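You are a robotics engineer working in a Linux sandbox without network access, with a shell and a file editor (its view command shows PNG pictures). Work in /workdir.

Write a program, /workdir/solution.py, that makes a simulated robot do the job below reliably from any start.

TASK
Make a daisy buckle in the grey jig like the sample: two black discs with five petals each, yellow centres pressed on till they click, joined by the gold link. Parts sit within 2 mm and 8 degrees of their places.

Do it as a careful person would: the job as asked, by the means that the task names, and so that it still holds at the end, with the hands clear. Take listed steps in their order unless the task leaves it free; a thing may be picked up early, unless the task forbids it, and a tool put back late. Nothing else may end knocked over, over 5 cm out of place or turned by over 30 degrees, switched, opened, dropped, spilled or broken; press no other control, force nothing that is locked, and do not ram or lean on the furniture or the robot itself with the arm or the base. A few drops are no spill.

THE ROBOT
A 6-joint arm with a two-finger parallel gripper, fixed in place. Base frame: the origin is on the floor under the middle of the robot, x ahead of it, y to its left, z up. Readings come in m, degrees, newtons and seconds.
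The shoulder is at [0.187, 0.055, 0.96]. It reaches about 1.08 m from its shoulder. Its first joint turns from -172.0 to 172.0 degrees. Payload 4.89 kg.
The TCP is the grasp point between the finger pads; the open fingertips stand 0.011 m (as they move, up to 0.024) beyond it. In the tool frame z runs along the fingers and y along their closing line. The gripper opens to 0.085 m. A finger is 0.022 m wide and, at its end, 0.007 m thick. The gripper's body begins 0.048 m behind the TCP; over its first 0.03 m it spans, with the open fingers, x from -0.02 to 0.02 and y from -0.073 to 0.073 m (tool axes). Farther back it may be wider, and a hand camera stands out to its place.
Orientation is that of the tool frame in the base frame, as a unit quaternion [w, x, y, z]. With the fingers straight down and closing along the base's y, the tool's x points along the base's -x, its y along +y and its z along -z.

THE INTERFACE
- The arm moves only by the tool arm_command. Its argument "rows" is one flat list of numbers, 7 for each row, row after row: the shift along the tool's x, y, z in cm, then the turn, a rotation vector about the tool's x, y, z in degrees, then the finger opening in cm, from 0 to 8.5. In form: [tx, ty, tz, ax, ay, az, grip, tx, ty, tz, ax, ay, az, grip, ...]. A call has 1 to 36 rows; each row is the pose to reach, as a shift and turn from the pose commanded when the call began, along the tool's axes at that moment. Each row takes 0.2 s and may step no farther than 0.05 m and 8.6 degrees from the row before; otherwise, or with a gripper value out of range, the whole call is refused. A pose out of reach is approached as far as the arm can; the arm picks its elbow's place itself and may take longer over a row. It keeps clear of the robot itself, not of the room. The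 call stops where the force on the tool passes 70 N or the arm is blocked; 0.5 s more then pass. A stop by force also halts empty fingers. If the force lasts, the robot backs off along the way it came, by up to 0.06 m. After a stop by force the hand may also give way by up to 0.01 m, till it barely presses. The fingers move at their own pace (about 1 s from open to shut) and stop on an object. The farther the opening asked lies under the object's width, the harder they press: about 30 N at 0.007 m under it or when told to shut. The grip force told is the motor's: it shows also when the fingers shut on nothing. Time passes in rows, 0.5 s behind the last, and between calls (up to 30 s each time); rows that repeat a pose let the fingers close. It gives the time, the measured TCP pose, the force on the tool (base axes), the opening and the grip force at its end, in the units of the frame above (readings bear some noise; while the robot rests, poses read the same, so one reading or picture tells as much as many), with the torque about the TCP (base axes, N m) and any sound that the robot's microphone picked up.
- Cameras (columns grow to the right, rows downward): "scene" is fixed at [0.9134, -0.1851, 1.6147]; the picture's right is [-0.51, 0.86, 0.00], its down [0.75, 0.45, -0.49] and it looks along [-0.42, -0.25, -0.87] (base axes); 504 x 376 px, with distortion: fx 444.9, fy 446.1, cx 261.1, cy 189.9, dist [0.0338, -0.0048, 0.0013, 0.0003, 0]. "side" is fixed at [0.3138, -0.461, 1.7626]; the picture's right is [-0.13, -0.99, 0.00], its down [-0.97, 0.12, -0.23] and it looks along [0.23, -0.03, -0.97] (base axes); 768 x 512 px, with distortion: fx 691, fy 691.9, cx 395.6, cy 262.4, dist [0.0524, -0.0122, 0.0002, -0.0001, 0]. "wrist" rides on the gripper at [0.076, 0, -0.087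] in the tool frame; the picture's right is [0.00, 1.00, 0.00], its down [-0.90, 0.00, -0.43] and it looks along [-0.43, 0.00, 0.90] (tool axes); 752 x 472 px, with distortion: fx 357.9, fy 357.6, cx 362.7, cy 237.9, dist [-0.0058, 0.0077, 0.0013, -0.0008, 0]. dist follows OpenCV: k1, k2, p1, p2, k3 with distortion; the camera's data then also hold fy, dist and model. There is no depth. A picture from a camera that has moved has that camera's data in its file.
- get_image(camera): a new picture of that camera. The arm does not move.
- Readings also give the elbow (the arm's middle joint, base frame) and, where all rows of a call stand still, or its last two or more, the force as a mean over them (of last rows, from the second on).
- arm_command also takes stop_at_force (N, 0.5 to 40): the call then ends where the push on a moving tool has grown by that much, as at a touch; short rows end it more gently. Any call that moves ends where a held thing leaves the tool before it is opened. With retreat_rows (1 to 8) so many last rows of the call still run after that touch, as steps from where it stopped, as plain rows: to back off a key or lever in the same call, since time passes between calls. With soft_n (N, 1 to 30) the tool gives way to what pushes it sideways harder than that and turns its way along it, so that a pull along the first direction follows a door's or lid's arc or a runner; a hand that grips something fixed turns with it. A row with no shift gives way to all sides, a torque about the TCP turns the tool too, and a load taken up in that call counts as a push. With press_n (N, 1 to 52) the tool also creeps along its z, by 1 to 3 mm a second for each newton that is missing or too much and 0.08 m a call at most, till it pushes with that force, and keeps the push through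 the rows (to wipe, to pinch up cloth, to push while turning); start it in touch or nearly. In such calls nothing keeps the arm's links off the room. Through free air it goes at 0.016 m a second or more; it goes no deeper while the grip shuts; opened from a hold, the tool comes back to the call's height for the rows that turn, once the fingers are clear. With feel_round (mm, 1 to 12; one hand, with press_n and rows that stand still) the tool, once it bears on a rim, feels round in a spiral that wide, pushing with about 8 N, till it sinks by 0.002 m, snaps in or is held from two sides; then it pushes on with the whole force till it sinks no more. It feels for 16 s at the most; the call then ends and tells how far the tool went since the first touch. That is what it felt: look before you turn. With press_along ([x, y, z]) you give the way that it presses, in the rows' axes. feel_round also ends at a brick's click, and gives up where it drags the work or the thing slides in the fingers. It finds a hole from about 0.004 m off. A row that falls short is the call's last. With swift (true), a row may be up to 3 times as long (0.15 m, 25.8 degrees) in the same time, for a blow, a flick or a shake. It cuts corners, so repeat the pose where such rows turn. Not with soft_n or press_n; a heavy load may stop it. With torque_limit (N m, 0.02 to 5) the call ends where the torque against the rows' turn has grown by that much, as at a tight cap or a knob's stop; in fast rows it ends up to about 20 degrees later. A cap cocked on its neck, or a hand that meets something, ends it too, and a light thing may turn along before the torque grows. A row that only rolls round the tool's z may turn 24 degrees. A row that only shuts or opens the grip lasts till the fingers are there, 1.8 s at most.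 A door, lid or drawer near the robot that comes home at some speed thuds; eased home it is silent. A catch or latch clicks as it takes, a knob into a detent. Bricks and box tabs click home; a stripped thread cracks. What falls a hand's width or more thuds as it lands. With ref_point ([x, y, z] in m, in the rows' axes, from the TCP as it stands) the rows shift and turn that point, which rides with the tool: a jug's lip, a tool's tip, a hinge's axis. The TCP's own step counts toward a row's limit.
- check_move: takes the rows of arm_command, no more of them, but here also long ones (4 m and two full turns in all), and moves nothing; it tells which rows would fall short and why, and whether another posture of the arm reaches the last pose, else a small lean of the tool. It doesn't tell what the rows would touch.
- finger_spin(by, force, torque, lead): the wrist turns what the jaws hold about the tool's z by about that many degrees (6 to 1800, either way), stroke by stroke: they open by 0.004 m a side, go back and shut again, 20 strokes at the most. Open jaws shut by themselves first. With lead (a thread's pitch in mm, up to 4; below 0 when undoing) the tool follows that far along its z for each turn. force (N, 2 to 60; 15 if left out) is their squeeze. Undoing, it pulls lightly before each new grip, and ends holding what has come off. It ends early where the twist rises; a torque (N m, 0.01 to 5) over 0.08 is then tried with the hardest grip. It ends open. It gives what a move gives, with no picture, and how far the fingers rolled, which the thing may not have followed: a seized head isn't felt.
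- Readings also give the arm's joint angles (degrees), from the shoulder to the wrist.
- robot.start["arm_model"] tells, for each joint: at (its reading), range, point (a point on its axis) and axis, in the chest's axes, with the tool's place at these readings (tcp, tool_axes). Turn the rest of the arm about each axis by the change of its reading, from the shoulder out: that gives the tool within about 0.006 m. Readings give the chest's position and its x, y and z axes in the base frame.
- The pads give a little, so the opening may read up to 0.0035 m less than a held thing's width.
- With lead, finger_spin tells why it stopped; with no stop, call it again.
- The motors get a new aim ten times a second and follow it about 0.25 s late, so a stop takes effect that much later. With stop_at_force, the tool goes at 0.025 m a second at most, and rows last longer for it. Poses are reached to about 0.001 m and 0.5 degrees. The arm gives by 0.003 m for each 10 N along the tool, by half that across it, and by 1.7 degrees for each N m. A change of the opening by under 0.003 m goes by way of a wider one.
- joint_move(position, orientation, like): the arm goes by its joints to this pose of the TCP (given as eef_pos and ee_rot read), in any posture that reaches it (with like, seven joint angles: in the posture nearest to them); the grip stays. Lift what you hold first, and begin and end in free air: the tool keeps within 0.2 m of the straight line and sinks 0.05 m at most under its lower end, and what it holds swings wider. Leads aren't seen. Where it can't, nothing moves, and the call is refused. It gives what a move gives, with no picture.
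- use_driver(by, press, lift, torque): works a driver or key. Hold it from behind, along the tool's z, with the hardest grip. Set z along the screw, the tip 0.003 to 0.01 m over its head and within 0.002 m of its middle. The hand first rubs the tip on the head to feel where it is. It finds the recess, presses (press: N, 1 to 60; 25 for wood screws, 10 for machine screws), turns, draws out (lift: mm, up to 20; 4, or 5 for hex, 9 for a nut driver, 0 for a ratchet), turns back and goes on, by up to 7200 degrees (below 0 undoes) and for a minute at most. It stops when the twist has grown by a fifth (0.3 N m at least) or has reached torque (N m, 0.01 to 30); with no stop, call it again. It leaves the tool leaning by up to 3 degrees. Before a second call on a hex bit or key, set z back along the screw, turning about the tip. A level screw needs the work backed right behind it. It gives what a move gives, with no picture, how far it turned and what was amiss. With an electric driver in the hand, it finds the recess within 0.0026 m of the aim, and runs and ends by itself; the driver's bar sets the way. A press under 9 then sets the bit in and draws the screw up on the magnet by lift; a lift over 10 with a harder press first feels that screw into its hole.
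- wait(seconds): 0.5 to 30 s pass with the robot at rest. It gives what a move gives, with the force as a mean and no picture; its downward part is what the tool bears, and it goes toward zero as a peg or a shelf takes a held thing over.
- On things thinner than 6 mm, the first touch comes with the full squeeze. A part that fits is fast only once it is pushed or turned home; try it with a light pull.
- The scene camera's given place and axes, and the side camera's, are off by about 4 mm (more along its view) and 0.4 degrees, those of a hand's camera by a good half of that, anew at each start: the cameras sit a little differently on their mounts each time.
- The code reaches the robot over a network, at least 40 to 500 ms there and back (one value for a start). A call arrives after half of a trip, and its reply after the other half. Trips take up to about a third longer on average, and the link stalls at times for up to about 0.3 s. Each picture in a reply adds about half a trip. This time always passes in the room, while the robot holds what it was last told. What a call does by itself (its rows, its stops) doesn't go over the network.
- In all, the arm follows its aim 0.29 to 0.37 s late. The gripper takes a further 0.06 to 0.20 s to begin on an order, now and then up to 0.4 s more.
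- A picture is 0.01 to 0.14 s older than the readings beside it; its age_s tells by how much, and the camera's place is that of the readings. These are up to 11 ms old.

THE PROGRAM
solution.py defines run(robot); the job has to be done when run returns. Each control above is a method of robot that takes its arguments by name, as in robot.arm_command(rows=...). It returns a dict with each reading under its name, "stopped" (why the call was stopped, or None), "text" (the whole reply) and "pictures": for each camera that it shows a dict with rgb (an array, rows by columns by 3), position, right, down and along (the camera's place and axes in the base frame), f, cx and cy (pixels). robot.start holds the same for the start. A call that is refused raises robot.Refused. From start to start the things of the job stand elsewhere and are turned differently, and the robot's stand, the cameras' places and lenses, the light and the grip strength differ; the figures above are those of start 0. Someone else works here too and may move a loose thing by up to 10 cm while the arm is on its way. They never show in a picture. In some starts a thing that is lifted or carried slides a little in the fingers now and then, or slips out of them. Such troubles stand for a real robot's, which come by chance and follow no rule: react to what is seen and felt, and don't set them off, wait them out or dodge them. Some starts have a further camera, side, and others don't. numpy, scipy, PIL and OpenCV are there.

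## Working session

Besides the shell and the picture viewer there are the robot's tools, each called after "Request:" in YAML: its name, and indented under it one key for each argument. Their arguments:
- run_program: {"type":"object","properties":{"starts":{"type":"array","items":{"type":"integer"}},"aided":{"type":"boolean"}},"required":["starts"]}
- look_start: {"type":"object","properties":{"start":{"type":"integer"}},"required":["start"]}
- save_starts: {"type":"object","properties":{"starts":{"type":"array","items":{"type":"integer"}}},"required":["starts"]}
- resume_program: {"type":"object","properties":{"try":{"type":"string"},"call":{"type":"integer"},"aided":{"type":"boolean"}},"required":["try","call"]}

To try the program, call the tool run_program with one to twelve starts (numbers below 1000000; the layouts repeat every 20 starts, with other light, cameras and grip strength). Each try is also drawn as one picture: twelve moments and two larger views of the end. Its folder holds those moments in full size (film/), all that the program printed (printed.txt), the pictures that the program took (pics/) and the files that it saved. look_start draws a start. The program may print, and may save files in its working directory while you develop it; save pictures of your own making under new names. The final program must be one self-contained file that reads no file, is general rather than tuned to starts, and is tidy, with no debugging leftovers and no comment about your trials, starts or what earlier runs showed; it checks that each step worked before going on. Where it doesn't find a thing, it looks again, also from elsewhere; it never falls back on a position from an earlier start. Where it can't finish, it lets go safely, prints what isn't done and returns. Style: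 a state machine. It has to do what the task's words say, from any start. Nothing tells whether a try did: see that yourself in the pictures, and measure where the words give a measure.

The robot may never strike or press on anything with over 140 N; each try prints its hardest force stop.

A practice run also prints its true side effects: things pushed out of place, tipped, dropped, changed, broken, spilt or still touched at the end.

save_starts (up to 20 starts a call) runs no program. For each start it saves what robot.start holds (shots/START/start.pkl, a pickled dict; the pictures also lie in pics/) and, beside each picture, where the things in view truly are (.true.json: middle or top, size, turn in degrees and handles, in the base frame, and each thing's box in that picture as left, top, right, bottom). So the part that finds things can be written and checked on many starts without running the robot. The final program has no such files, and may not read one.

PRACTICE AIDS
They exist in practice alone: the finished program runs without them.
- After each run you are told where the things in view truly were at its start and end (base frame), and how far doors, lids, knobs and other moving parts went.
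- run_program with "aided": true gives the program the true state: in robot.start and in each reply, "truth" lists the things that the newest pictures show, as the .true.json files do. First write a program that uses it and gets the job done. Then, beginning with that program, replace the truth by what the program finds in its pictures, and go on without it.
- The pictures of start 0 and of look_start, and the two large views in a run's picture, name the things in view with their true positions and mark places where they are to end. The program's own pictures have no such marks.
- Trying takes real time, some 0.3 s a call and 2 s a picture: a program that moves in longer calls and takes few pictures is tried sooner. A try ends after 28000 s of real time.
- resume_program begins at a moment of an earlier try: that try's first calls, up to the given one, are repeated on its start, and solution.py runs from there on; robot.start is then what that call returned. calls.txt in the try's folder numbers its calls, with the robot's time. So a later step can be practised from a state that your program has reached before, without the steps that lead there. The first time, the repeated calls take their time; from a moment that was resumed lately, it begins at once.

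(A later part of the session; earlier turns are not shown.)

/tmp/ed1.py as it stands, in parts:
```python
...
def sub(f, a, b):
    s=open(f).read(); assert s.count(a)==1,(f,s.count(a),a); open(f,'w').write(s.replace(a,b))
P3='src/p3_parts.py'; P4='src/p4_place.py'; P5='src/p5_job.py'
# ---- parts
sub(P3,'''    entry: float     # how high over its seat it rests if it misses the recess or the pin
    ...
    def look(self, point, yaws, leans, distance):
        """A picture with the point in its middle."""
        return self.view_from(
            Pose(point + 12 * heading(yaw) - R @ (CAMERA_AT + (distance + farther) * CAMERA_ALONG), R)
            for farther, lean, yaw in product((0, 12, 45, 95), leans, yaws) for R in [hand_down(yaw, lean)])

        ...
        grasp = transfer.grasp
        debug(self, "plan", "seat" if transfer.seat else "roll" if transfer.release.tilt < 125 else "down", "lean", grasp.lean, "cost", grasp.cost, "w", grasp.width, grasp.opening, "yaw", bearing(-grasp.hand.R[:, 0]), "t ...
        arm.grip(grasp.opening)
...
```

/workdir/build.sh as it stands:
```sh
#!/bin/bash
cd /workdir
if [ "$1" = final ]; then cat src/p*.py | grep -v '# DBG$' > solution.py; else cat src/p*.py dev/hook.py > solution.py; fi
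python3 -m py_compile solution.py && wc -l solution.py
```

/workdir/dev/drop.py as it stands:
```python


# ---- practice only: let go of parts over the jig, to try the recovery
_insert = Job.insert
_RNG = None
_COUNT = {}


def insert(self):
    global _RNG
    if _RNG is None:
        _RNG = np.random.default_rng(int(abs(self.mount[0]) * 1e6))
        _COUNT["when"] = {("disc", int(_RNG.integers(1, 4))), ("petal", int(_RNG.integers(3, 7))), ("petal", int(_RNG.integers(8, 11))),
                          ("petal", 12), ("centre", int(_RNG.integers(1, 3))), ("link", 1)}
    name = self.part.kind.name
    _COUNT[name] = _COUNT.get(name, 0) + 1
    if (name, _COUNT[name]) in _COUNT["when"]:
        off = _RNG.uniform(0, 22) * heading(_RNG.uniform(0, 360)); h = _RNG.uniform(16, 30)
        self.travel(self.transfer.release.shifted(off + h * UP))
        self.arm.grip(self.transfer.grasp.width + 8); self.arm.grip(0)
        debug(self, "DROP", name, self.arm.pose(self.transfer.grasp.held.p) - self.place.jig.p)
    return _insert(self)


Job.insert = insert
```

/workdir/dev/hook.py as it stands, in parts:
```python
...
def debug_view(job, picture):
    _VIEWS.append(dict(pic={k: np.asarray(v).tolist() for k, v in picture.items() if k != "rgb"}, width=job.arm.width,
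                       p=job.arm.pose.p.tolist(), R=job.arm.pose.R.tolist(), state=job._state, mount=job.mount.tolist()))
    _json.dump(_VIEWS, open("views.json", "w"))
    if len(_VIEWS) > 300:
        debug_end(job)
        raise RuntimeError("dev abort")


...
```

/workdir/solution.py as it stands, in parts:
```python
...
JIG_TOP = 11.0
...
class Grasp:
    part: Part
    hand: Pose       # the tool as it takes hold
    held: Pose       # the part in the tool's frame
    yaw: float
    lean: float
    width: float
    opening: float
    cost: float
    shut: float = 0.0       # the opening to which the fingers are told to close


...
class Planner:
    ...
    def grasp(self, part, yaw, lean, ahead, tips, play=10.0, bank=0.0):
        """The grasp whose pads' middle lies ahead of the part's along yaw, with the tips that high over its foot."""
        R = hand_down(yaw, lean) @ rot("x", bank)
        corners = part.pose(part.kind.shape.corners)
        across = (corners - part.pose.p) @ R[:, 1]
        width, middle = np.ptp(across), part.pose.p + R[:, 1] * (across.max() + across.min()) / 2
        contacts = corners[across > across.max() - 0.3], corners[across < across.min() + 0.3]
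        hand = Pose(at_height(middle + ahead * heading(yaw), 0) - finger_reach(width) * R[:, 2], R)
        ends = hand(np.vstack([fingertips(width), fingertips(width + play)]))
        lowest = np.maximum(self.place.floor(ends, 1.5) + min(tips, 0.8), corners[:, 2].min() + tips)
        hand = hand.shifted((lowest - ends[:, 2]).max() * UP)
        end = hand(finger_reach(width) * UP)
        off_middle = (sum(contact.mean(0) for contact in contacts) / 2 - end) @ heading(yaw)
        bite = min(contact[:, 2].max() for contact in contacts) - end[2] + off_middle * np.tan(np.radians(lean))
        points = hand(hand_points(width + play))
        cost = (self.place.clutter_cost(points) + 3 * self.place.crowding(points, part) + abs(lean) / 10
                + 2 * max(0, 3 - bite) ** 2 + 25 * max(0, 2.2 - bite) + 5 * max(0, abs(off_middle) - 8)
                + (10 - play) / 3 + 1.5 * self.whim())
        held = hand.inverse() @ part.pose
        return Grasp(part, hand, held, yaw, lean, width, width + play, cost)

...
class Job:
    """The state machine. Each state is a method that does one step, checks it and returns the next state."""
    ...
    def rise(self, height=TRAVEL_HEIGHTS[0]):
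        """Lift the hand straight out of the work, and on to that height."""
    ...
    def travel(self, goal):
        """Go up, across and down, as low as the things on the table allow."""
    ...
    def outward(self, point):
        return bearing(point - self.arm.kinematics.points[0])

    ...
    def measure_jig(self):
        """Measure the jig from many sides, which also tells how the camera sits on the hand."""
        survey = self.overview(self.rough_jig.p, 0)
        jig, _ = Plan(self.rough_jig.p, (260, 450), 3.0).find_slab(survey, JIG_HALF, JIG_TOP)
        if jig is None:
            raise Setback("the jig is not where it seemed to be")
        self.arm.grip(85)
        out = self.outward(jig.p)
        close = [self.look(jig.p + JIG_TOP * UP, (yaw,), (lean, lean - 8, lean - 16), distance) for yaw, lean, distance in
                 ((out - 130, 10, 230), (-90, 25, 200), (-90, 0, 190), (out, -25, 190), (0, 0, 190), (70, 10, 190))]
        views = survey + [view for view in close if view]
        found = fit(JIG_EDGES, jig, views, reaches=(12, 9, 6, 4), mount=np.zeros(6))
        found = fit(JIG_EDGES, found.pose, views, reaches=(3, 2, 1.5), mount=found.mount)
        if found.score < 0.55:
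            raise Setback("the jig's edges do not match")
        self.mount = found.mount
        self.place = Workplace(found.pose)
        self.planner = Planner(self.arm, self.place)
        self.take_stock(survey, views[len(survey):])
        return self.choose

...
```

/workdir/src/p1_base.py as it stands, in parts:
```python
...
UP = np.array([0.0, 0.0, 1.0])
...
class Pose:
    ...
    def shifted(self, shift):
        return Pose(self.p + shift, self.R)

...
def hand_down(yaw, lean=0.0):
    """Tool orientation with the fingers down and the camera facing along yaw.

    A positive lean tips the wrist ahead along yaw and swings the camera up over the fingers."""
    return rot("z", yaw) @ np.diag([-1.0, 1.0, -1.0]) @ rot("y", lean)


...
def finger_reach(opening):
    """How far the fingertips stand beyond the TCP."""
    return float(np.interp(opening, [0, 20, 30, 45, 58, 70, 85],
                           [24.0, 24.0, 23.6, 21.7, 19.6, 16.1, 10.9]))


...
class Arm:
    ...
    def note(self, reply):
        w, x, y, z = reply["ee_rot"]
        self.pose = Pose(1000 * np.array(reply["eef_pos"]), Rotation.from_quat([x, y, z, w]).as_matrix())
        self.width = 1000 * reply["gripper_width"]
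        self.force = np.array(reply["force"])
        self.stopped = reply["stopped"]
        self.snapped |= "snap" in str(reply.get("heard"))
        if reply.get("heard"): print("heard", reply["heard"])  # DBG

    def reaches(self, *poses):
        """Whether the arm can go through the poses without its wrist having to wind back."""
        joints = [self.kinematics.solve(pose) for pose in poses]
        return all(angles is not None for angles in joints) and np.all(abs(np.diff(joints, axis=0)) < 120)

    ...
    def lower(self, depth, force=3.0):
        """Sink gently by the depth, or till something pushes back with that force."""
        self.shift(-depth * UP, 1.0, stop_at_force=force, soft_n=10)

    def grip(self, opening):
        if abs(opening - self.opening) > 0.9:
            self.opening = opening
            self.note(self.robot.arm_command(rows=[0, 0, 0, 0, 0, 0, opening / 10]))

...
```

```bash
cd /workdir && python3 - <<'E'
exec(open('/tmp/ed1.py').read().split('# ---- parts')[0])
P1='/workdir/src/p1_base.py'
sub(P1,'''        self.force = np.array(reply["force"])
''','''        self.force = np.array(reply["force"])  # DBG
''')
sub(P4,'''    yaw: float
    lean: float
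''','''    yaw: float
''')
sub(P4,"return Grasp(part, hand, held, yaw, lean, width, width + play, cost)","return Grasp(part, hand, held, yaw, width, width + play, cost)")
sub(P5,'"lean", grasp.lean,','"lean", round(np.degrees(np.arcsin(grasp.hand.R[2, 0]))),')
sub(P5,'''        close = [self.look(jig.p + JIG_TOP * UP, (yaw,), (lean, lean - 8, lean - 16), distance) for yaw, lean, distance in
                 ((out - 130, 10, 230), (-90, 25, 200), (-90, 0, 190), (out, -25, 190), (0, 0, 190), (70, 10, 190))]
''','''        ways = (out - 130, 10, 230), (-90, 25, 200), (-90, 0, 190), (out, -25, 190), (0, 0, 190), (70, 10, 190)
        close = [self.look(jig.p + JIG_TOP * UP, (yaw,), (lean, lean - 8, lean - 16), distance)
                 for yaw, lean, distance in ways]
''')
E
cat > dev/probe.py <<'E'


# ---- practice only: does the link or a petal click under a push?
_finish = Job.finish


def finish(self):
    arm, place = self.arm, self.place
    if place and place.seats[-1].filled:
        for seat, half, force in ((place.seats[-1], 4.5, 30.0), (place.seats[2], 5.0, 25.0)):
            top = seat.found.p + half * UP
            hand = Pose(top + finger_reach(0) * UP, hand_down(self.outward(top), 0))
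            if not arm.reaches(hand):
                continue
            arm.grip(0); self.travel(hand.shifted(8 * UP)); arm.snapped = False
            arm.lower(8 + 0.45 * force + 3, force)
            print("[0] PROBE", seat.kind.name, round(arm.pose.p[2] - hand.p[2], 2), arm.force, arm.stopped and 1, arm.snapped)
            self.rise()
    return _finish(self)


Job.finish = finish
E
sed -i 's/if len(_VIEWS) > 300/if len(_VIEWS) > 260/' dev/hook.py
./build.sh && cat dev/drop.py dev/probe.py >> solution.py && python3 -m py_compile solution.py && cp solution.py sol_023.py && python3 dev/t_lies.py 022188
```

```text
1702 solution.py
('disc', 'upright') seat 0.0, seat 0.3
('petal', 'upright') seat 0.0, seat 0.0
('petal', 'flipped') roll 0.7, roll 0.0
('petal', 'end') roll 0.0, roll 0.0
('petal', 'side') roll 0.7, roll 0.0, roll 0.7, roll 0.3
('centre', 'upright') seat 0.0, seat 0.0
('centre', 'flipped') roll 0.0, roll 0.0
('centre', 'side') roll 0.4, roll 0.4
('link', 'upright') seat 0.0, seat 0.0
('link', 'side') roll 0.0, roll 0.4
('link', 'end') roll 0.0, roll 0.0
```

Request:
run_program:
  starts: [160,170,172,195,193,188]

```text
start 160: the program crashed; ended at 1847 s after 1188 calls; force stops 0; side effects: none; picture: runs/023_start160/film.png
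truly, at the start (base frame, m): black buckle disc middle [0.539, -0.584, 0.757], turned -16.0 degrees; white petal middle [0.517, -0.172, 0.761], turned 140.0 degrees; white petal middle [0.498, -0.246, 0.761], turned 128.0 degrees; white petal middle [0.505, -0.294, 0.761], turned 32.0 degrees; white petal middle [0.48, -0.4, 0.755], turned -38.0 degrees; white petal middle [0.549, -0.144, 0.761], turned 14.0 degrees; black buckle disc middle [0.636, -0.62, 0.757], turned -90.0 degrees; white petal middle [0.555, -0.192, 0.761], turned 10.0 degrees; white petal middle [0.585, -0.268, 0.761], turned 90.0 degrees; white petal middle [0.554, -0.378, 0.755], turned 41.0 degrees; white petal middle [0.695, -0.182, 0.755], turned 151.0 degrees; white petal middle [0.694, -0.229, 0.755], turned 90.0 degrees; gold link middle [0.477, -0.482, 0.754], turned 128.0 degrees; yellow daisy centre middle [0.707, -0.264, 0.756], turned 98.0 degrees; yellow daisy centre middle [0.628, -0.348, 0.756], turned -2.0 degrees; petal tile middle [0.559, -0.216, 0.753], turned -81.0 degrees
truly, at the end (base frame, m): black buckle disc middle [0.635, -0.498, 0.765], turned 90.0 degrees; white petal middle [0.625, -0.431, 0.769], turned -125.0 degrees; white petal middle [0.624, -0.49, 0.769], turned 127.0 degrees; white petal middle [0.618, -0.508, 0.769], turned -162.0 degrees; white petal middle [0.645, -0.43, 0.769], turned -53.0 degrees; white petal middle [0.634, -0.4, 0.769], turned 91.0 degrees; black buckle disc middle [0.635, -0.422, 0.765], turned -90.0 degrees; white petal middle [0.634, -0.52, 0.769], turned -91.0 degrees; white petal middle [0.65, -0.509, 0.769], turned -19.0 degrees; white petal middle [0.651, -0.412, 0.769], turned 17.0 degrees; white petal middle [0.618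, -0.412, 0.769], turned 162.0 degrees; white petal middle [0.644, -0.49, 0.769], turned 54.0 degrees; gold link middle [0.634, -0.46, 0.767], turned -90.0 degrees; yellow daisy centre middle [0.635, -0.417, 0.773], turned 83.0 degrees; yellow daisy centre middle [0.635, -0.503, 0.773], turned 46.0 degrees; rinse glass middle [0.794, -0.535, 0.796], turned 90.0 degrees
truly, parts that move: dial turns from 0 (shut) to 355 (open) degrees: 0 at the start, 0 to 0 on the way, 0 at the end
nk upright 0.61 [ 20.85 -10.06  15.5 ] yaw 120 mark 1.0
[253] inspect True link upright 0.79 [20.83 -9.94 15.5 ] yaw 129 mark 1.0
[253] plan down lean -24 cost 20.25 w 19.04 29.04 yaw 113.79 to [ 516.08 -418.54  782.5 ] -126.21
[254] pre seen 1.00 d 0.24 shows True link upright 0.77 [ 20.61 -10.04  15.5 ] yaw 129 mark 1.0
[254] grip 13.10 want 19.04 err [0.22 0.22 0.6 ] [1.1 0.3 0.3]
[254] STATE set_down
[254] down 1 [-0.15 -0.32  0.5 ] 13.10
  seats d:0.88/0.3/0 p:0.97/0.5/1 p:0.97/0.3/1 p:0.97/0.6/1 p:0.97/0.2/2 p:0.97/0.3/2 c:0.88/0.1/0 d:0.74/0.7/0 p:0.96/0.5/2 p:0.95/0.7/0 p:0.97/0.5/1 p:0.96/0.4/1 p:0.95/0.4/0 c:0.88/0.1/0
[257] inspect False petal end 0.56 [ 0.03  2.82 20.19] yaw 177 mark 0.0
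[258] inspect True link upright 0.76 [-119.4    39.42    4.5 ] yaw -122 mark 1.0
[258] plan seat lean 14 cost 1.96 w 12.80 22.80 yaw -122.31 to [ 634.46 -465.89  790.65] -90.65
[259] pre seen 1.00 d 0.14 shows True link upright 0.79 [-119.34   39.55    4.5 ] yaw -122 mark 1.0
[259] grip 12.80 want 12.80 err [ 0.07 -0.15  0.55] [ 0.  -0.2  0.2]
[260] hand seen 0.64 d [0.29 0.15 0.07] yaw -0.7 w 12.8 link upright 0.77 [-0.11 -0.23 31.1 ] yaw -91 mark -1.0
[260] feel link [0. 0. 0.] from [ 0.09 -0.31  9.89] to [ 0.09 -0.11  0.39] None
END setbacks 13 transfers 40 pictures 261
Traceback (most recent call last):
  File "solution.py", line 1642, in run
    Job(robot).run()
    ~~~~~~~~~~~~~~^^
  File "solution.py", line 1208, in run
    state = state()
  File "solution.py", line 1595, in check_jig
    views.append(self.look_at_seat(site))
                 ~~~~~~~~~~~~~~~~~^^^^^^
  File "solution.py", line 1308, in look_at_seat
    view = self.look_down(self.place.seat_pose(seat).p)
  File "solution.py", line 1299, in look_down
    view = self.view_from(Pose(point + height * UP - R @ CAMERA_AT, R)
  File "solution.py", line 1287, in view_from
    return self.view()
           ~~~~~~~~~^^
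  File "solution.py", line 1279, in view
    debug_view(self, picture)  # DBG
    ~~~~~~~~~~^^^^^^^^^^^^^^^
  File "solution.py", line 1667, in debug_view
    raise RuntimeError("dev abort")
RuntimeError: dev abort

start 170: the program crashed; ended at 1469 s after 1005 calls; force stops 0; side effects: none; picture: runs/023_start170/film.png
truly, at the start (base frame, m): black buckle disc middle [0.528, -0.607, 0.757], turned 13.0 degrees; white petal middle [0.549, -0.187, 0.761], turned -134.0 degrees; white petal middle [0.479, -0.207, 0.755], turned -133.0 degrees; white petal middle [0.499, -0.248, 0.755], turned 33.0 degrees; white petal middle [0.509, -0.453, 0.755], turned 71.0 degrees; white petal middle [0.589, -0.168, 0.761], turned 7.0 degrees; black buckle disc middle [0.636, -0.615, 0.757], turned -74.0 degrees; white petal middle [0.589, -0.216, 0.761], turned 2.0 degrees; white petal middle [0.583, -0.269, 0.761], turned 123.0 degrees; white petal middle [0.574, -0.318, 0.761], turned -84.0 degrees; white petal middle [0.662, -0.144, 0.761], turned 171.0 degrees; white petal middle [0.628, -0.205, 0.761], turned 105.0 degrees; gold link middle [0.455, -0.552, 0.754], turned 157.0 degrees; yellow daisy centre middle [0.642, -0.264, 0.762], turned 90.0 degrees; yellow daisy centre middle [0.545, -0.463, 0.756], turned 112.0 degrees; petal tile middle [0.59, -0.24, 0.753], turned -88.0 degrees
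truly, at the end (base frame, m): black buckle disc middle [0.635, -0.422, 0.765], turned -90.0 degrees; white petal middle [0.625, -0.489, 0.769], turned 124.0 degrees; white petal middle [0.644, -0.43, 0.769], turned -53.0 degrees; white petal middle [0.619, -0.508, 0.769], turned -163.0 degrees; white petal middle [0.645, -0.49, 0.769], turned 54.0 degrees; white petal middle [0.651, -0.509, 0.769], turned -19.0 degrees; black buckle disc middle [0.635, -0.498, 0.765], turned 89.0 degrees; white petal middle [0.518, -0.421, 0.755], turned 149.0 degrees; white petal middle [0.651, -0.411, 0.769], turned 18.0 degrees; white petal middle [0.624, -0.43, 0.769], turned -125.0 degrees; white petal middle [0.619, -0.412, 0.769], turned 164.0 degrees; white petal middle [0.635, -0.4, 0.769], turned 91.0 degrees; gold link middle [0.455, -0.552, 0.754], turned 157.0 degrees; yellow daisy centre middle [0.635, -0.417, 0.773], turned 71.0 degrees; yellow daisy centre middle [0.515, -0.42, 0.766], turned -7.0 degrees; petal tile middle [0.59, -0.24, 0.753], turned -88.0 degrees
truly, parts that move: dial turns from 0 (shut) to 355 (open) degrees: 0 at the start, 0 to 0 on the way, 0 at the end
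)]
[235] travel at 130
  seats d:0.84/0.6/0 p:0.98/0.2/1 p:0.96/0.1/0 p:0.97/0.5/3 p:0.97/0.3/2 p:0.95/0.5/1 c:0.85/0.1/0 d:0.86/0.5/1 p:0.97/0.6/0 p:0.98/0.4/1 p:0.97/0.6/1 p:0.96/0.4/0
[237] STATE survey
[0] tile [ 590.34 -239.59  750.  ] 91.54122502435388 0.8799268639020323
[244] loose [('c', 0.83, -125, 42)]
[244] travel at 130
  seats d:0.85/0.4/0 p:0.97/0.2/1 p:0.96/0.1/0 p:0.95/0.5/2 p:0.97/0.2/2 p:0.96/0.5/1 c:0.92/0.0/0 d:0.86/0.5/1 p:0.97/0.6/0 p:0.97/0.4/1 p:0.96/0.6/2 p:0.96/0.4/0
[246] STATE survey
[0] tile [ 590.13 -240.08  750.  ] 91.50313216141816 0.9165102449560182
[253] loose [('c', 0.82, -120, 41), ('l', 0.5, -179, -93)]
  seats d:0.85/0.7/0 p:0.96/0.2/1 p:0.96/0.2/0 p:0.95/0.5/3 p:0.97/0.2/1 p:0.95/0.5/1 c:0.82/0.1/0 d:0.87/0.5/1 p:0.97/0.6/0 p:0.98/0.4/1 p:0.97/0.6/2 p:0.96/0.4/1
[255] STATE survey
END setbacks 7 transfers 27 pictures 261
Traceback (most recent call last):
  File "solution.py", line 1642, in run
    Job(robot).run()
    ~~~~~~~~~~~~~~^^
  File "solution.py", line 1208, in run
    state = state()
  File "solution.py", line 1371, in survey
    self.take_stock(self.overview(self.place.jig.p, self.surveys))
                    ~~~~~~~~~~~~~^^^^^^^^^^^^^^^^^^^^^^^^^^^^^^^^
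  File "solution.py", line 1319, in overview
    views = [self.look(middle + (line, y, 0), (yaw, 0.7 * yaw), (20, 10, 0, -10, -20), 300) for y in stations]
             ~~~~~~~~~^^^^^^^^^^^^^^^^^^^^^^^^^^^^^^^^^^^^^^^^^^^^^^^^^^^^^^^^^^^^^^^^^^^^^
  File "solution.py", line 1292, in look
    return self.view_from(
           ~~~~~~~~~~~~~~^
  File "solution.py", line 1287, in view_from
    return self.view()
           ~~~~~~~~~^^
  File "solution.py", line 1279, in view
    debug_view(self, picture)  # DBG
    ~~~~~~~~~~^^^^^^^^^^^^^^^
  File "solution.py", line 1667, in debug_view
    raise RuntimeError("dev abort")
RuntimeError: dev abort

start 172: the program ran to its end; ended at 1468 s after 1017 calls; force stops 0; side effects: none; picture: runs/023_start172/film.png
truly, at the start (base frame, m): black buckle disc middle [0.638, -0.54, 0.757], turned -141.0 degrees; white petal middle [0.618, -0.117, 0.761], turned 81.0 degrees; white petal middle [0.565, -0.22, 0.755], turned -172.0 degrees; white petal middle [0.613, -0.214, 0.761], turned 20.0 degrees; white petal middle [0.632, -0.337, 0.755], turned 107.0 degrees; white petal middle [0.756, -0.079, 0.755], turned -99.0 degrees; black buckle disc middle [0.734, -0.574, 0.757], turned -80.0 degrees; white petal middle [0.658, -0.177, 0.761], turned 5.0 degrees; white petal middle [0.658, -0.22, 0.761], turned 87.0 degrees; white petal middle [0.66, -0.385, 0.755], turned -169.0 degrees; white petal middle [0.749, -0.03, 0.755], turned -144.0 degrees; white petal middle [0.772, -0.165, 0.761], turned -28.0 degrees; gold link middle [0.607, -0.451, 0.754], turned -57.0 degrees; yellow daisy centre middle [0.738, -0.209, 0.762], turned -167.0 degrees; yellow daisy centre middle [0.787, -0.214, 0.756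], turned -70.0 degrees
truly, at the end (base frame, m): black buckle disc middle [0.735, -0.373, 0.765], turned -90.0 degrees; white petal middle [0.719, -0.362, 0.769], turned 161.0 degrees; white petal middle [0.719, -0.459, 0.769], turned -160.0 degrees; white petal middle [0.736, -0.351, 0.769], turned 89.0 degrees; white petal middle [0.751, -0.363, 0.769], turned 17.0 degrees; white petal middle [0.745, -0.381, 0.769], turned -53.0 degrees; black buckle disc middle [0.736, -0.448, 0.765], turned 90.0 degrees; white petal middle [0.726, -0.381, 0.769], turned -124.0 degrees; white petal middle [0.726, -0.44, 0.769], turned 126.0 degrees; white petal middle [0.746, -0.439, 0.769], turned 53.0 degrees; white petal middle [0.752, -0.458, 0.769], turned -18.0 degrees; white petal middle [0.735, -0.47, 0.769], turned -89.0 degrees; gold link middle [0.736, -0.41, 0.767], turned 94.0 degrees; yellow daisy centre middle [0.736, -0.453, 0.773], turned 126.0 degrees; yellow daisy centre middle [0.735, -0.367, 0.773], turned 139.0 degrees; bead jar lid middle [0.85, -0.302, 0.816], turned 82.0 degrees
truly, parts that move: dial turns from 0 (shut) to 355 (open) degrees: 0 at the start, 0 to 0 on the way, 0 at the end
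ght 0.79 [-128.57  -40.92    4.5 ] yaw -57 mark 1.0
[180] plan seat lean 0 cost 0.00 w 12.80 22.80 yaw -56.65 to [ 734.84 -409.83  788.7 ] -91.93
[181] pre seen 1.00 d 0.23 shows True link upright 0.81 [-128.64  -41.14    4.5 ] yaw -57 mark 1.0
[181] grip 12.80 want 12.80 err [-0.22  1.12 -0.1 ] [0.1 0.3 0.3]
[181] DROP link [ -1.82 -12.7   36.8 ]
Setback: the link is not between the fingers
[181] STATE recover
[181] STATE survey
[0] tile [ 691.2  -196.76  750.  ] 88.49400387985477 0.8080728650965386
[188] loose [('l', 0.42, -3, -17)]
[188] travel at 95
  seats d:0.87/0.1/0 p:0.97/0.2/2 p:0.97/0.6/1 p:0.97/0.4/1 p:0.97/0.2/2 p:0.96/0.4/2 c:0.88/0.2/0 d:0.85/0.7/0 p:0.96/0.5/1 p:0.95/0.6/2 p:0.97/0.4/2 p:0.77/0.6/2 p:0.94/0.7/1 c:0.74/0.2/0
[190] stray link upright 0.57 [ -4.53 -12.67  15.5 ] yaw 80 mark -1.0
[191] inspect True link upright 0.82 [ -3.36 -14.57  20.8 ] yaw 89 mark 1.0
[191] plan down lean 0 cost 0.51 w 12.80 22.80 yaw -91.37 to [ 614.99 -377.9   779.2 ] 88.63
[192] pre seen 1.00 d 0.39 shows True link upright 0.48 [ -3.18 -14.22  20.8 ] yaw 89 mark -1.0
[192] grip 13.10 want 12.80 err [ 0.59  0.37 -0.5 ] [-0.8  0.1  0.3]
[192] STATE set_down
[192] down None [-0.46 -0.42 -1.8 ] 12.80
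  seats d:0.90/0.1/1 p:0.96/0.4/1 p:0.95/0.4/0 p:0.97/0.4/0 p:0.98/0.4/2 p:0.96/0.5/3 c:0.80/0.2/0 d:0.92/0.5/0 p:0.97/0.5/2 p:0.95/0.5/2 p:0.97/0.4/1 p:0.96/0.3/0 p:0.97/0.7/1 c:0.69/0.0/0
[195] inspect True link upright 0.70 [-119.79   40.53    4.5 ] yaw -92 mark 1.0
[195] plan seat lean 7 cost 1.33 w 12.80 22.80 yaw 87.92 to [ 735.17 -406.81  789.86] 93.98
[196] pre seen 1.00 d 0.22 shows True link upright 0.88 [-119.97   40.64    4.5 ] yaw -93 mark 1.0
[196] grip 12.90 want 12.80 err [0.7  0.45 0.34] [ 0.  -0.4 -0.1]
[197] hand seen 0.62 d [-0.23 -0.16 -0.03] yaw -0.6 w 12.9 link upright 0.77 [ 0.36  0.02 31.1 ] yaw -87 mark -0.7
[197] feel link [0. 0. 0.] from [-0.51 -0.51  9.6 ] to [-0.49 -0.25  6.7 ] 1
[197] feel link [0.8 0.  0. ] from [ 0.82 -0.11  9.4 ] to [ 1.11 -0.33  6.8 ] 1
[197] feel link [-0.8  0.   0. ] from [ 0.19 -0.56  9.3 ] to [ 0.09 -0.56  0.2 ] None
  seats l:0.87/0.3/0 d:0.80/0.2/1 p:0.97/0.6/0 p:0.97/0.5/1 p:0.94/0.5/0 p:0.97/0.4/3 p:0.96/0.6/3 c:0.84/0.2/0 d:0.87/0.6/1 p:0.96/0.5/2 p:0.97/0.6/3 p:0.97/0.5/1 p:0.95/0.3/0 p:0.97/0.8/1 c:0.72/0.1/0
[200] STATE finish
[0] PROBE link -0.0 [-1.7  0.5  4.7] 1 False
[0] PROBE petal -0.6 [-1.8  1.2  4.6] 1 False
[200] STATE report
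The buckle is assembled.
END setbacks 8 transfers 31 pictures 200

start 195: the program ran to its end; ended at 1738 s after 1042 calls; force stops 0; side effects: none; picture: runs/023_start195/film.png
truly, at the start (base frame, m): black buckle disc middle [0.565, -0.635, 0.757], turned -43.0 degrees; white petal middle [0.692, -0.134, 0.755], turned -81.0 degrees; white petal middle [0.559, -0.304, 0.761], turned 139.0 degrees; white petal middle [0.524, -0.457, 0.755], turned 6.0 degrees; white petal middle [0.587, -0.412, 0.761], turned 18.0 degrees; white petal middle [0.627, -0.25, 0.761], turned -139.0 degrees; black buckle disc middle [0.681, -0.728, 0.757], turned -93.0 degrees; white petal middle [0.659, -0.291, 0.761], turned 23.0 degrees; white petal middle [0.639, -0.364, 0.761], turned 13.0 degrees; white petal middle [0.65, -0.448, 0.755], turned -167.0 degrees; white petal middle [0.69, -0.199, 0.755], turned -126.0 degrees; white petal middle [0.753, -0.239, 0.755], turned 87.0 degrees; gold link middle [0.582, -0.475, 0.754], turned -33.0 degrees; yellow daisy centre middle [0.751, -0.39, 0.756], turned 148.0 degrees; yellow daisy centre middle [0.692, -0.412, 0.762], turned 90.0 degrees
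truly, at the end (base frame, m): black buckle disc middle [0.686, -0.597, 0.765], turned 90.0 degrees; white petal middle [0.696, -0.531, 0.769], turned -55.0 degrees; white petal middle [0.67, -0.512, 0.769], turned 161.0 degrees; white petal middle [0.67, -0.608, 0.769], turned -162.0 degrees; white petal middle [0.676, -0.588, 0.769], turned 125.0 degrees; white petal middle [0.686, -0.619, 0.769], turned -90.0 degrees; black buckle disc middle [0.686, -0.523, 0.765], turned -90.0 degrees; white petal middle [0.686, -0.501, 0.769], turned 89.0 degrees; white petal middle [0.676, -0.531, 0.769], turned -127.0 degrees; white petal middle [0.702, -0.512, 0.769], turned 14.0 degrees; white petal middle [0.702, -0.608, 0.769], turned -18.0 degrees; white petal middle [0.696, -0.588, 0.769], turned 51.0 degrees; gold link middle [0.686, -0.56, 0.767], turned 94.0 degrees; yellow daisy centre middle [0.686, -0.603, 0.773], turned 178.0 degrees; yellow daisy centre middle [0.686, -0.517, 0.773], turned 144.0 degrees; bead jar lid middle [0.8, -0.452, 0.816], turned 82.0 degrees
truly, parts that move: dial turns from 0 (shut) to 355 (open) degrees: 0 at the start, 0 to 0 on the way, 0 at the end
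etween the fingers
[185] STATE recover
[185] STATE survey
[0] tile [ 640.65 -339.83  750.  ] 91.63157345699845 0.8210463065177437
[192] loose [('c', 0.66, -29, -5), ('p', 0.54, -16, -10)]
[192] travel at 95
  seats d:0.91/0.6/1 p:0.97/0.3/1 p:0.95/0.4/3 p:0.98/0.3/0 p:0.96/0.3/0 p:0.97/0.4/1 c:0.85/0.2/0 d:0.80/0.6/1 p:0.97/0.6/1 p:0.96/0.2/1 p:0.96/0.4/0 p:0.97/0.4/0 p:0.95/0.8/3 c:0.79/0.2/0
[195] inspect True link side 0.76 [-35.46  -0.75  17.4 ] yaw 159 mark 0.0
[195] plan down lean 0 cost 1.07 w 8.80 18.80 yaw -20.85 to [ 554.2  -521.53  775.5 ] 159.15
[196] pre seen 1.00 d 0.64 shows True link side 0.78 [-34.86  -0.95  17.4 ] yaw 158 mark 0.0
[196] grip 9.00 want 8.80 err [1.08 0.6  0.6 ] [ 0.6  0.4 -0.1]
[196] STATE set_down
[196] down 1 [ 0.04 -0.15 -0.2 ] 9.00
  seats d:0.91/0.3/1 p:0.97/0.3/1 p:0.96/0.4/3 p:0.97/0.3/0 p:0.97/0.3/0 p:0.97/0.4/1 c:0.78/0.3/0 d:0.82/0.5/1 p:0.97/0.6/1 p:0.95/0.3/1 p:0.95/0.4/0 p:0.97/0.5/0 p:0.94/0.8/3 c:0.78/0.2/0
[199] inspect False petal end 0.65 [-0.59 -8.1  29.89] yaw 89 mark 0.0
[200] inspect True link side 0.71 [-135.71   40.15    6.4 ] yaw 158 mark 0.0
[202] again link side 0.71 [-135.79   39.95    6.4 ] yaw -22 mark 0.0
[202] again link side 0.71 [-135.79   39.95    6.4 ] yaw -22 mark 1.0
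[202] plan roll lean 0 cost 0.73 w 25.80 32.80 yaw 68.07 to [ 560.13 -511.73  770.68] 38.07
[203] pre seen 1.00 d 0.22 shows True link side 0.80 [-135.58   39.88    6.4 ] yaw -21 mark 1.0
[203] grip 26.10 want 25.80 err [ 0.11 -1.12  0.23] [ 0.2 -1.   1.1]
[203] STATE roll
[203] down 1 [ 0.73  0.17 -0.28] 26.10
[204] inspect True link upright 0.78 [-133.95   40.61    4.5 ] yaw -52 mark 1.0
[204] plan seat lean 0 cost 1.17 w 12.80 22.80 yaw -52.20 to [ 685.5  -559.73  788.7 ] -85.83
[205] pre seen 1.00 d 0.16 shows True link upright 0.81 [-134.02   40.46    4.5 ] yaw -52 mark 1.0
[205] grip 12.80 want 12.80 err [0.85 0.13 0.5 ] [-0.7 -0.6  1.2]
[206] hand seen 0.62 d [-0.    0.04  0.  ] yaw 0.5 w 12.8 link upright 0.85 [ 0.32  0.02 31.4 ] yaw -85 mark 0.8
[206] feel link [0. 0. 0.] from [-0.22  0.07  9.8 ] to [-0.43 -0.02  0.3 ] None
  seats l:0.88/0.1/0 d:0.85/0.4/2 p:0.97/0.2/0 p:0.97/0.4/2 p:0.98/0.5/1 p:0.96/0.5/1 p:0.96/0.7/0 c:0.82/0.3/0 d:0.73/0.2/0 p:0.97/0.8/0 p:0.96/0.6/1 p:0.96/0.6/1 p:0.97/0.9/0 p:0.95/1.1/3 c:0.79/0.5/0
[209] STATE finish
[0] PROBE link 0.2 [-1.5  1.   4. ] 1 False
[0] PROBE petal -0.7 [-1.1  1.3  5.4] 1 False
[209] STATE report
The buckle is assembled.
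END setbacks 6 transfers 36 pictures 209

start 193: the program ran to its end; ended at 1737 s after 1166 calls; force stops 0; side effects: none; picture: runs/023_start193/film.png
truly, at the start (base frame, m): black buckle disc middle [0.602, -0.569, 0.757], turned 95.0 degrees; white petal middle [0.535, -0.106, 0.755], turned -106.0 degrees; white petal middle [0.587, -0.166, 0.761], turned -7.0 degrees; white petal middle [0.587, -0.214, 0.761], turned 10.0 degrees; white petal middle [0.579, -0.338, 0.755], turned 115.0 degrees; white petal middle [0.667, -0.021, 0.755], turned 77.0 degrees; black buckle disc middle [0.687, -0.58, 0.757], turned -70.0 degrees; white petal middle [0.626, -0.138, 0.761], turned 122.0 degrees; white petal middle [0.639, -0.214, 0.761], turned 13.0 degrees; white petal middle [0.639, -0.262, 0.761], turned 11.0 degrees; white petal middle [0.702, -0.076, 0.755], turned -170.0 degrees; white petal middle [0.754, -0.153, 0.755], turned -4.0 degrees; gold link middle [0.583, -0.393, 0.754], turned 79.0 degrees; yellow daisy centre middle [0.692, -0.214, 0.762], turned 90.0 degrees; yellow daisy centre middle [0.658, -0.3, 0.756], turned 48.0 degrees
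truly, at the end (base frame, m): black buckle disc middle [0.686, -0.373, 0.765], turned -90.0 degrees; white petal middle [0.696, -0.38, 0.769], turned -53.0 degrees; white petal middle [0.676, -0.381, 0.769], turned -125.0 degrees; white petal middle [0.675, -0.439, 0.769], turned 126.0 degrees; white petal middle [0.695, -0.44, 0.769], turned 56.0 degrees; white petal middle [0.702, -0.362, 0.769], turned 18.0 degrees; black buckle disc middle [0.685, -0.448, 0.765], turned 91.0 degrees; white petal middle [0.669, -0.458, 0.769], turned -161.0 degrees; white petal middle [0.686, -0.47, 0.769], turned -89.0 degrees; white petal middle [0.67, -0.362, 0.769], turned 163.0 degrees; white petal middle [0.686, -0.35, 0.769], turned 91.0 degrees; white petal middle [0.702, -0.458, 0.769], turned -16.0 degrees; gold link middle [0.685, -0.41, 0.767], turned -94.0 degrees; yellow daisy centre middle [0.686, -0.367, 0.773], turned -110.0 degrees; yellow daisy centre middle [0.685, -0.453, 0.773], turned -100.0 degrees; bead jar lid middle [0.8, -0.302, 0.816], turned 82.0 degrees
truly, parts that move: dial turns from 0 (shut) to 355 (open) degrees: 0 at the start, 0 to 0 on the way, 0 at the end
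212] inspect True link upright 0.77 [-102.32   16.58    4.5 ] yaw 79 mark 1.0
[212] plan seat lean 0 cost 0.00 w 12.80 22.80 yaw 79.42 to [ 685.17 -409.89  788.7 ] 86.04
[213] pre seen 1.00 d 0.62 shows True link upright 0.86 [-101.87   17.01    4.5 ] yaw 79 mark 1.0
[213] grip 12.60 want 12.80 err [ 1.13 -0.27  0.2 ] [0.2 0.2 0. ]
[213] DROP link [ 1.89  7.66 43.5 ]
Setback: the link is not between the fingers
[213] STATE recover
[213] STATE survey
[0] tile [ 639.43 -188.01  750.  ] 91.66202607457426 0.829736701457994
[220] loose [('p', 0.69, 13, 8), ('l', 0.59, 24, 4)]
[220] travel at 130
  seats d:0.89/0.4/1 p:0.96/0.4/0 p:0.95/0.1/0 p:0.97/0.4/0 p:0.97/0.2/1 p:0.93/0.6/0 c:0.93/0.2/0 d:0.97/0.2/1 p:0.97/0.4/1 p:0.93/0.4/0 p:0.96/0.2/1 p:0.97/0.4/0 p:0.97/0.1/1 c:0.93/0.1/0
[222] stray petal upright 0.63 [13.38  7.98 16.  ] yaw 60 mark 0.8
[222] stray link upright 0.53 [24.72  3.74 15.5 ] yaw 60 mark 1.0
[223] inspect False petal side 0.64 [23.37  1.8  16.04] yaw -122 mark 0.0
[224] inspect True link upright 0.75 [25.96  4.02 15.5 ] yaw 58 mark 1.0
[224] plan down lean 0 cost 0.29 w 25.80 35.80 yaw -32.05 to [ 581.16 -348.81  778.97] 87.95
[225] pre seen 1.00 d 0.42 shows True link upright 0.83 [25.64  4.29 15.5 ] yaw 58 mark 1.0
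[225] grip 26.10 want 25.80 err [ 0.41 -0.46  0.53] [ 0.6  0.4 -0.7]
[225] STATE set_down
[225] down 1 [ 0.28  0.02 -0.  ] 26.10
  seats d:0.93/0.2/1 p:0.96/0.4/0 p:0.96/0.1/0 p:0.96/0.4/1 p:0.97/0.3/1 p:0.96/0.6/0 c:0.86/0.1/0 d:0.96/0.0/1 p:0.96/0.3/1 p:0.94/0.6/0 p:0.96/0.1/1 p:0.96/0.5/0 p:0.96/0.4/1 c:0.76/0.1/0
[228] inspect True link upright 0.79 [-104.02   55.55    4.5 ] yaw 178 mark 1.0
[228] plan seat lean 0 cost 0.07 w 12.80 22.80 yaw -2.40 to [ 685.04 -409.83  788.7 ] 85.82
[229] pre seen 1.00 d 0.34 shows True link upright 0.85 [-103.76   55.77    4.5 ] yaw 177 mark 1.0
[229] grip 12.90 want 12.80 err [-0.36 -0.24  0.1 ] [-0.2 -0.2 -0.3]
[230] hand seen 0.60 d [-0.52 -0.3  -0.  ] yaw 0.4 w 12.9 link upright 0.81 [-0.05  0.8  31.  ] yaw -94 mark 1.0
[230] feel link [0. 0. 0.] from [ 0.   -0.33  9.4 ] to [-0.12 -0.04  0.5 ] None
  seats l:0.91/0.3/0 d:0.80/0.1/1 p:0.96/0.1/0 p:0.95/0.3/0 p:0.96/0.7/0 p:0.97/0.1/1 p:0.93/0.8/0 c:0.88/0.4/0 d:0.77/0.4/0 p:0.95/0.6/1 p:0.93/0.4/0 p:0.96/0.3/1 p:0.96/0.5/0 p:0.97/0.4/1 c:0.88/0.1/0
[233] STATE finish
[0] PROBE link 0.1 [-1.   0.4  3.6] 1 False
[0] PROBE petal -0.8 [0.6 0.5 4.2] 1 False
[233] STATE report
The buckle is assembled.
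END setbacks 11 transfers 39 pictures 233

start 188: the program crashed; ended at 1835 s after 1152 calls; force stops 0; side effects: none; picture: runs/023_start188/film.png
truly, at the start (base frame, m): black buckle disc middle [0.521, -0.691, 0.757], turned -67.0 degrees; white petal middle [0.625, -0.121, 0.755], turned 0.0 degrees; white petal middle [0.482, -0.276, 0.755], turned 150.0 degrees; white petal middle [0.532, -0.365, 0.761], turned 10.0 degrees; white petal middle [0.459, -0.368, 0.755], turned -119.0 degrees; white petal middle [0.535, -0.211, 0.755], turned 142.0 degrees; black buckle disc middle [0.618, -0.718, 0.757], turned -77.0 degrees; white petal middle [0.584, -0.317, 0.761], turned 2.0 degrees; white petal middle [0.569, -0.369, 0.761], turned 113.0 degrees; white petal middle [0.584, -0.413, 0.761], turned 11.0 degrees; white petal middle [0.604, -0.162, 0.755], turned -50.0 degrees; white petal middle [0.626, -0.309, 0.761], turned -166.0 degrees; gold link middle [0.522, -0.563, 0.754], turned -12.0 degrees; yellow daisy centre middle [0.607, -0.365, 0.762], turned 60.0 degrees; yellow daisy centre middle [0.634, -0.461, 0.756], turned 77.0 degrees; petal tile middle [0.585, -0.341, 0.753], turned -89.0 degrees
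truly, at the end (base frame, m): black buckle disc middle [0.635, -0.598, 0.765], turned 91.0 degrees; white petal middle [0.651, -0.609, 0.769], turned -19.0 degrees; white petal middle [0.65, -0.511, 0.769], turned 19.0 degrees; white petal middle [0.625, -0.59, 0.769], turned 125.0 degrees; white petal middle [0.618, -0.512, 0.769], turned 164.0 degrees; white petal middle [0.645, -0.59, 0.769], turned 55.0 degrees; black buckle disc middle [0.635, -0.523, 0.765], turned -89.0 degrees; white petal middle [0.625, -0.531, 0.769], turned -125.0 degrees; white petal middle [0.634, -0.62, 0.769], turned -91.0 degrees; white petal middle [0.634, -0.5, 0.769], turned 90.0 degrees; white petal middle [0.644, -0.531, 0.769], turned -53.0 degrees; white petal middle [0.619, -0.609, 0.769], turned -162.0 degrees; gold link middle [0.464, -0.603, 0.754], turned -6.0 degrees; yellow daisy centre middle [0.634, -0.517, 0.773], turned 48.0 degrees; yellow daisy centre middle [0.634, -0.461, 0.756], turned 77.0 degrees; bead jar lid middle [0.75, -0.452, 0.816], turned 82.0 degrees
truly, parts that move: dial turns from 0 (shut) to 355 (open) degrees: 0 at the start, 0 to 0 on the way, 0 at the end
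253] plan seat lean 0 cost 0.80 w 11.68 21.68 yaw -139.90 to [ 620.75 -583.49  791.7 ] -55.36
[254] pre seen 1.00 d 0.36 shows True petal upright 0.72 [-104.05   55.26    5.  ] yaw 41 mark 1.0
[254] grip 12.00 want 11.68 err [ 0.05 -0.17 -0.3 ] [-1.  -0.2 -1. ]
[255] hand seen 0.54 d [-0.48 -0.1  -0.  ] yaw 0.9 w 12.0 petal upright 0.92 [ -9.85 -30.5   33.61] yaw 125 mark 1.0
[255] feel petal [0. 0. 0.] from [0.03 0.32 4.  ] to [-0.33  0.32  0.  ] None
  seats d:0.87/0.9/1 p:0.96/0.2/0 p:0.97/0.9/2 p:0.96/0.6/1 p:0.97/0.5/0 p:0.96/0.4/2
[257] inspect True centre upright 0.97 [-28.33 195.13  12.  ] yaw 74 mark 0.0
[257] plan seat lean 0 cost 0.00 w 12.75 22.75 yaw 13.66 to [ 634.65 -516.91  797.2 ] 1.70
[258] pre seen 1.00 d 0.40 shows True centre upright 0.90 [-27.95 195.27  12.  ] yaw 77 mark 0.0
[258] grip 12.60 want 12.75 err [ 0.24  0.25 -0.2 ] [ 0.  -0.6 -0.3]
[259] hand seen 0.50 d [-1.02  0.16 -0.  ] yaw 0.0 w 12.6 centre upright 0.92 [ 0.69 42.71 37.1 ] yaw 67 mark 0.0
[259] feel centre [0. 0. 0.] from [-0.24  0.19  7.1 ] to [-0.11  0.15  1.6 ] None
  seats d:0.82/0.5/2 p:0.97/0.4/2 p:0.94/0.4/0 p:0.94/0.7/0 p:0.96/0.8/1 p:0.91/0.5/1 c:0.93/0.5/0
[260] STATE press
heard snap
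[260] press -0.30 [-3.2  2.6 12.2] None True
END setbacks 15 transfers 39 pictures 261
Traceback (most recent call last):
  File "solution.py", line 1642, in run
    Job(robot).run()
    ~~~~~~~~~~~~~~^^
  File "solution.py", line 1208, in run
    state = state()
  File "solution.py", line 1595, in check_jig
    views.append(self.look_at_seat(site))
                 ~~~~~~~~~~~~~~~~~^^^^^^
  File "solution.py", line 1308, in look_at_seat
    view = self.look_down(self.place.seat_pose(seat).p)
  File "solution.py", line 1299, in look_down
    view = self.view_from(Pose(point + height * UP - R @ CAMERA_AT, R)
  File "solution.py", line 1287, in view_from
    return self.view()
           ~~~~~~~~~^^
  File "solution.py", line 1279, in view
    debug_view(self, picture)  # DBG
    ~~~~~~~~~~^^^^^^^^^^^^^^^
  File "solution.py", line 1667, in debug_view
    raise RuntimeError("dev abort")
RuntimeError: dev abort
```

```bash
cd /workdir; python3 dev/brief.py 023_start170 all | cut -c1-250 | tail -32
```

```text
== 023_start170 31
 [jig [ 634.9  -459.81  750.  ] 89.96 0.86 [ 1.9   2.47 -1.08 ]
14: d upri 0.96 (-1,-150)y-74 | seat l0 c0 w58 pre 0.84/0.50 g57.3 [DROP disc [ 6.26 34.6  40.5 ]] !! the disc is not between the fingers SURVEY [stray d 0.73 6,36]
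25: d upri 0.93 (6,35)y-88 | down l0 c0 w58 pre 0.79/0.68 g57.6
29: d upri 0.95 (-112,-148)y13 | seat l0 c0 w58 pre 0.92/0.56 g57.8 hand -0.2,0.1,0 s0.75 feel 2.6 1.9 0.2
33: d upri 0.96 (8,424)y-118 | seat l0 c0 w58 pre 0.83/0.41 g57.1 hand -0.1,0.1,-0 s0.64 feel 0.0
37: p upri 0.95 (-52,191)y123 | seat l0 c0 w12 pre 0.65/0.41 g12.2 hand -0.0,0.2,2 s0.93 feel -0.3
41: p upri 0.93 (-46,292)y7 | seat l0 c0 w12 pre 0.57/0.62 g11.7 hand -0.6,0.0,-1 s0.93 feel -0.5
45: p upri 0.95 (-46,244)y2 | seat l0 c0 w12 pre 0.61/0.59 g12.0 hand 1.7,-0.8,15 s0.91 feel !! the petal has slid in the fingers
48: p upri 0.92 (6,408)y-13 | seat l0 c1 w12 pre 0.70/0.22 g11.9 [DROP petal [-6.18 32.34 41.39]] !! the petal is not between the fingers SURVEY [stray p 0.62 -29,15]
59: p side 0.84 (-28,15)y-98 | down l0 c1 w10 pre 0.84/0.91 g10.2
63: p upri 0.93 (27,316)y170 | seat l0 c0 w12 pre 0.71/0.66 g12.0 hand -0.3,-0.1,1 s0.94 feel 2.1 2.4 -0.2
67: p upri 0.94 (-136,212)y33 | down l-12 c4 w12 pre 0.68/0.05 g9.6 !! the petal does not come free SURVEY
78: p upri 0.95 (-126,7)y70 | seat l0 c0 w12 pre 0.70/0.04 g12.0 hand -0.1,0.1,2 s0.94 feel 0.0
82: p upri 0.93 (-156,253)y-133 | seat l0 c0 w12 pre 0.55/0.33 g12.0 hand 0.2,-0.1,-0 s0.93 feel -0.3
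86: p upri 0.94 (-137,212)y29 | down l-12 c4 w12 pre 0.75/0.41 g12.0
88: p upri 0.95 (8,392)y120 | seat l0 c0 w12 pre 0.63/0.37 g12.1 [DROP petal [-9.25 77.11 42.  ]] !! the petal is not between the fingers SURVEY
99: p side 0.85 (1,101)y131 >0.84 y130 m+1+0 | down l0 c1 w10 pre 0.73/0.14 g9.9
103: p side 0.83 (-136,56)y-80 >0.82 y-80 m+1+0 | roll l0 c1 w18 pre 0.72/0.11 g18.8
107: p upri 0.96 (-132,56)y-109 | seat l0 c1 w12 pre 0.82/0.37 g11.9 hand -0.3,0.2,1 s0.90 feel 2.1 -0.2
111: p side 0.89 (-104,-71)y52 >0.89 y52 m+0+1 | roll l0 c1 w18 pre 0.77/0.57 g18.9
115: p upri 0.97 (-105,-74)y-46 | seat l0 c0 w12 pre 0.64/0.14 g11.9 hand 0.2,-0.0,-1 s0.92 feel -0.2
119: p upri 0.95 (-7,255)y104 | seat l0 c0 w12 pre 0.62/0.29 g12.1 hand -0.2,0.1,1 s0.92 feel 2.0 1.9 2.0 1.6 1.7 2.6 1.3 2.6 2.2 2.2 0.1
123: p upri 0.94 (-61,142)y-84 | seat l7 c1 w12 pre 0.65/0.35 g12.0 [DROP petal [-12.18   8.99  41.01]] !! the petal is not between the fingers SURVEY
134: p upri 0.95 (-68,-68)y-127 | seat l0 c1 w12 pre 0.62/0.57 g11.6 hand -0.3,-0.0,-0 s0.92 feel -0.4
138: p upri 0.96 (-86,273)y-134 | seat l0 c1 w12 pre 0.70/0.23 g11.9 hand -0.2,-0.1,1 s0.89 feel -0.0
142: c upri 0.99 (-28,149)y-46 | seat l0 c0 w13 pre 0.94/0.27 g12.7 hand -0.2,-0.1,0 s0.85 feel 1.8 press -0.10None True
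147: c upri 0.97 (-90,-3)y-79 | seat l0 c0 w13 pre 0.90/0.12 g12.2 [DROP centre [  0.13 -64.14  42.6 ]] !! the centre is not between the fingers SURVEY p!!:0.51/0.3/3 p!!:0.46/0.6/7 [stray c 0.83 -0,-65]
159: c upri 0.81 (-0,-64)y-115 | down l0 c0 w13 pre 0.43/0.26 g12.4 SURVEY SURVEY
181: p side 0.38 (128,-170)y-40 NOSHOW SURVEY SURVEY SURVEY SURVEY
218: p upri 0.27 (-111,30)y-78 NOSHOW
219: p side 0.40 (128,-170)y143 NOSHOW SURVEY SURVEY SURVEY SURVEY SURVEY [END setbacks 7 transfers 27 pictures 261] [Traceback (most recent call last):]
```

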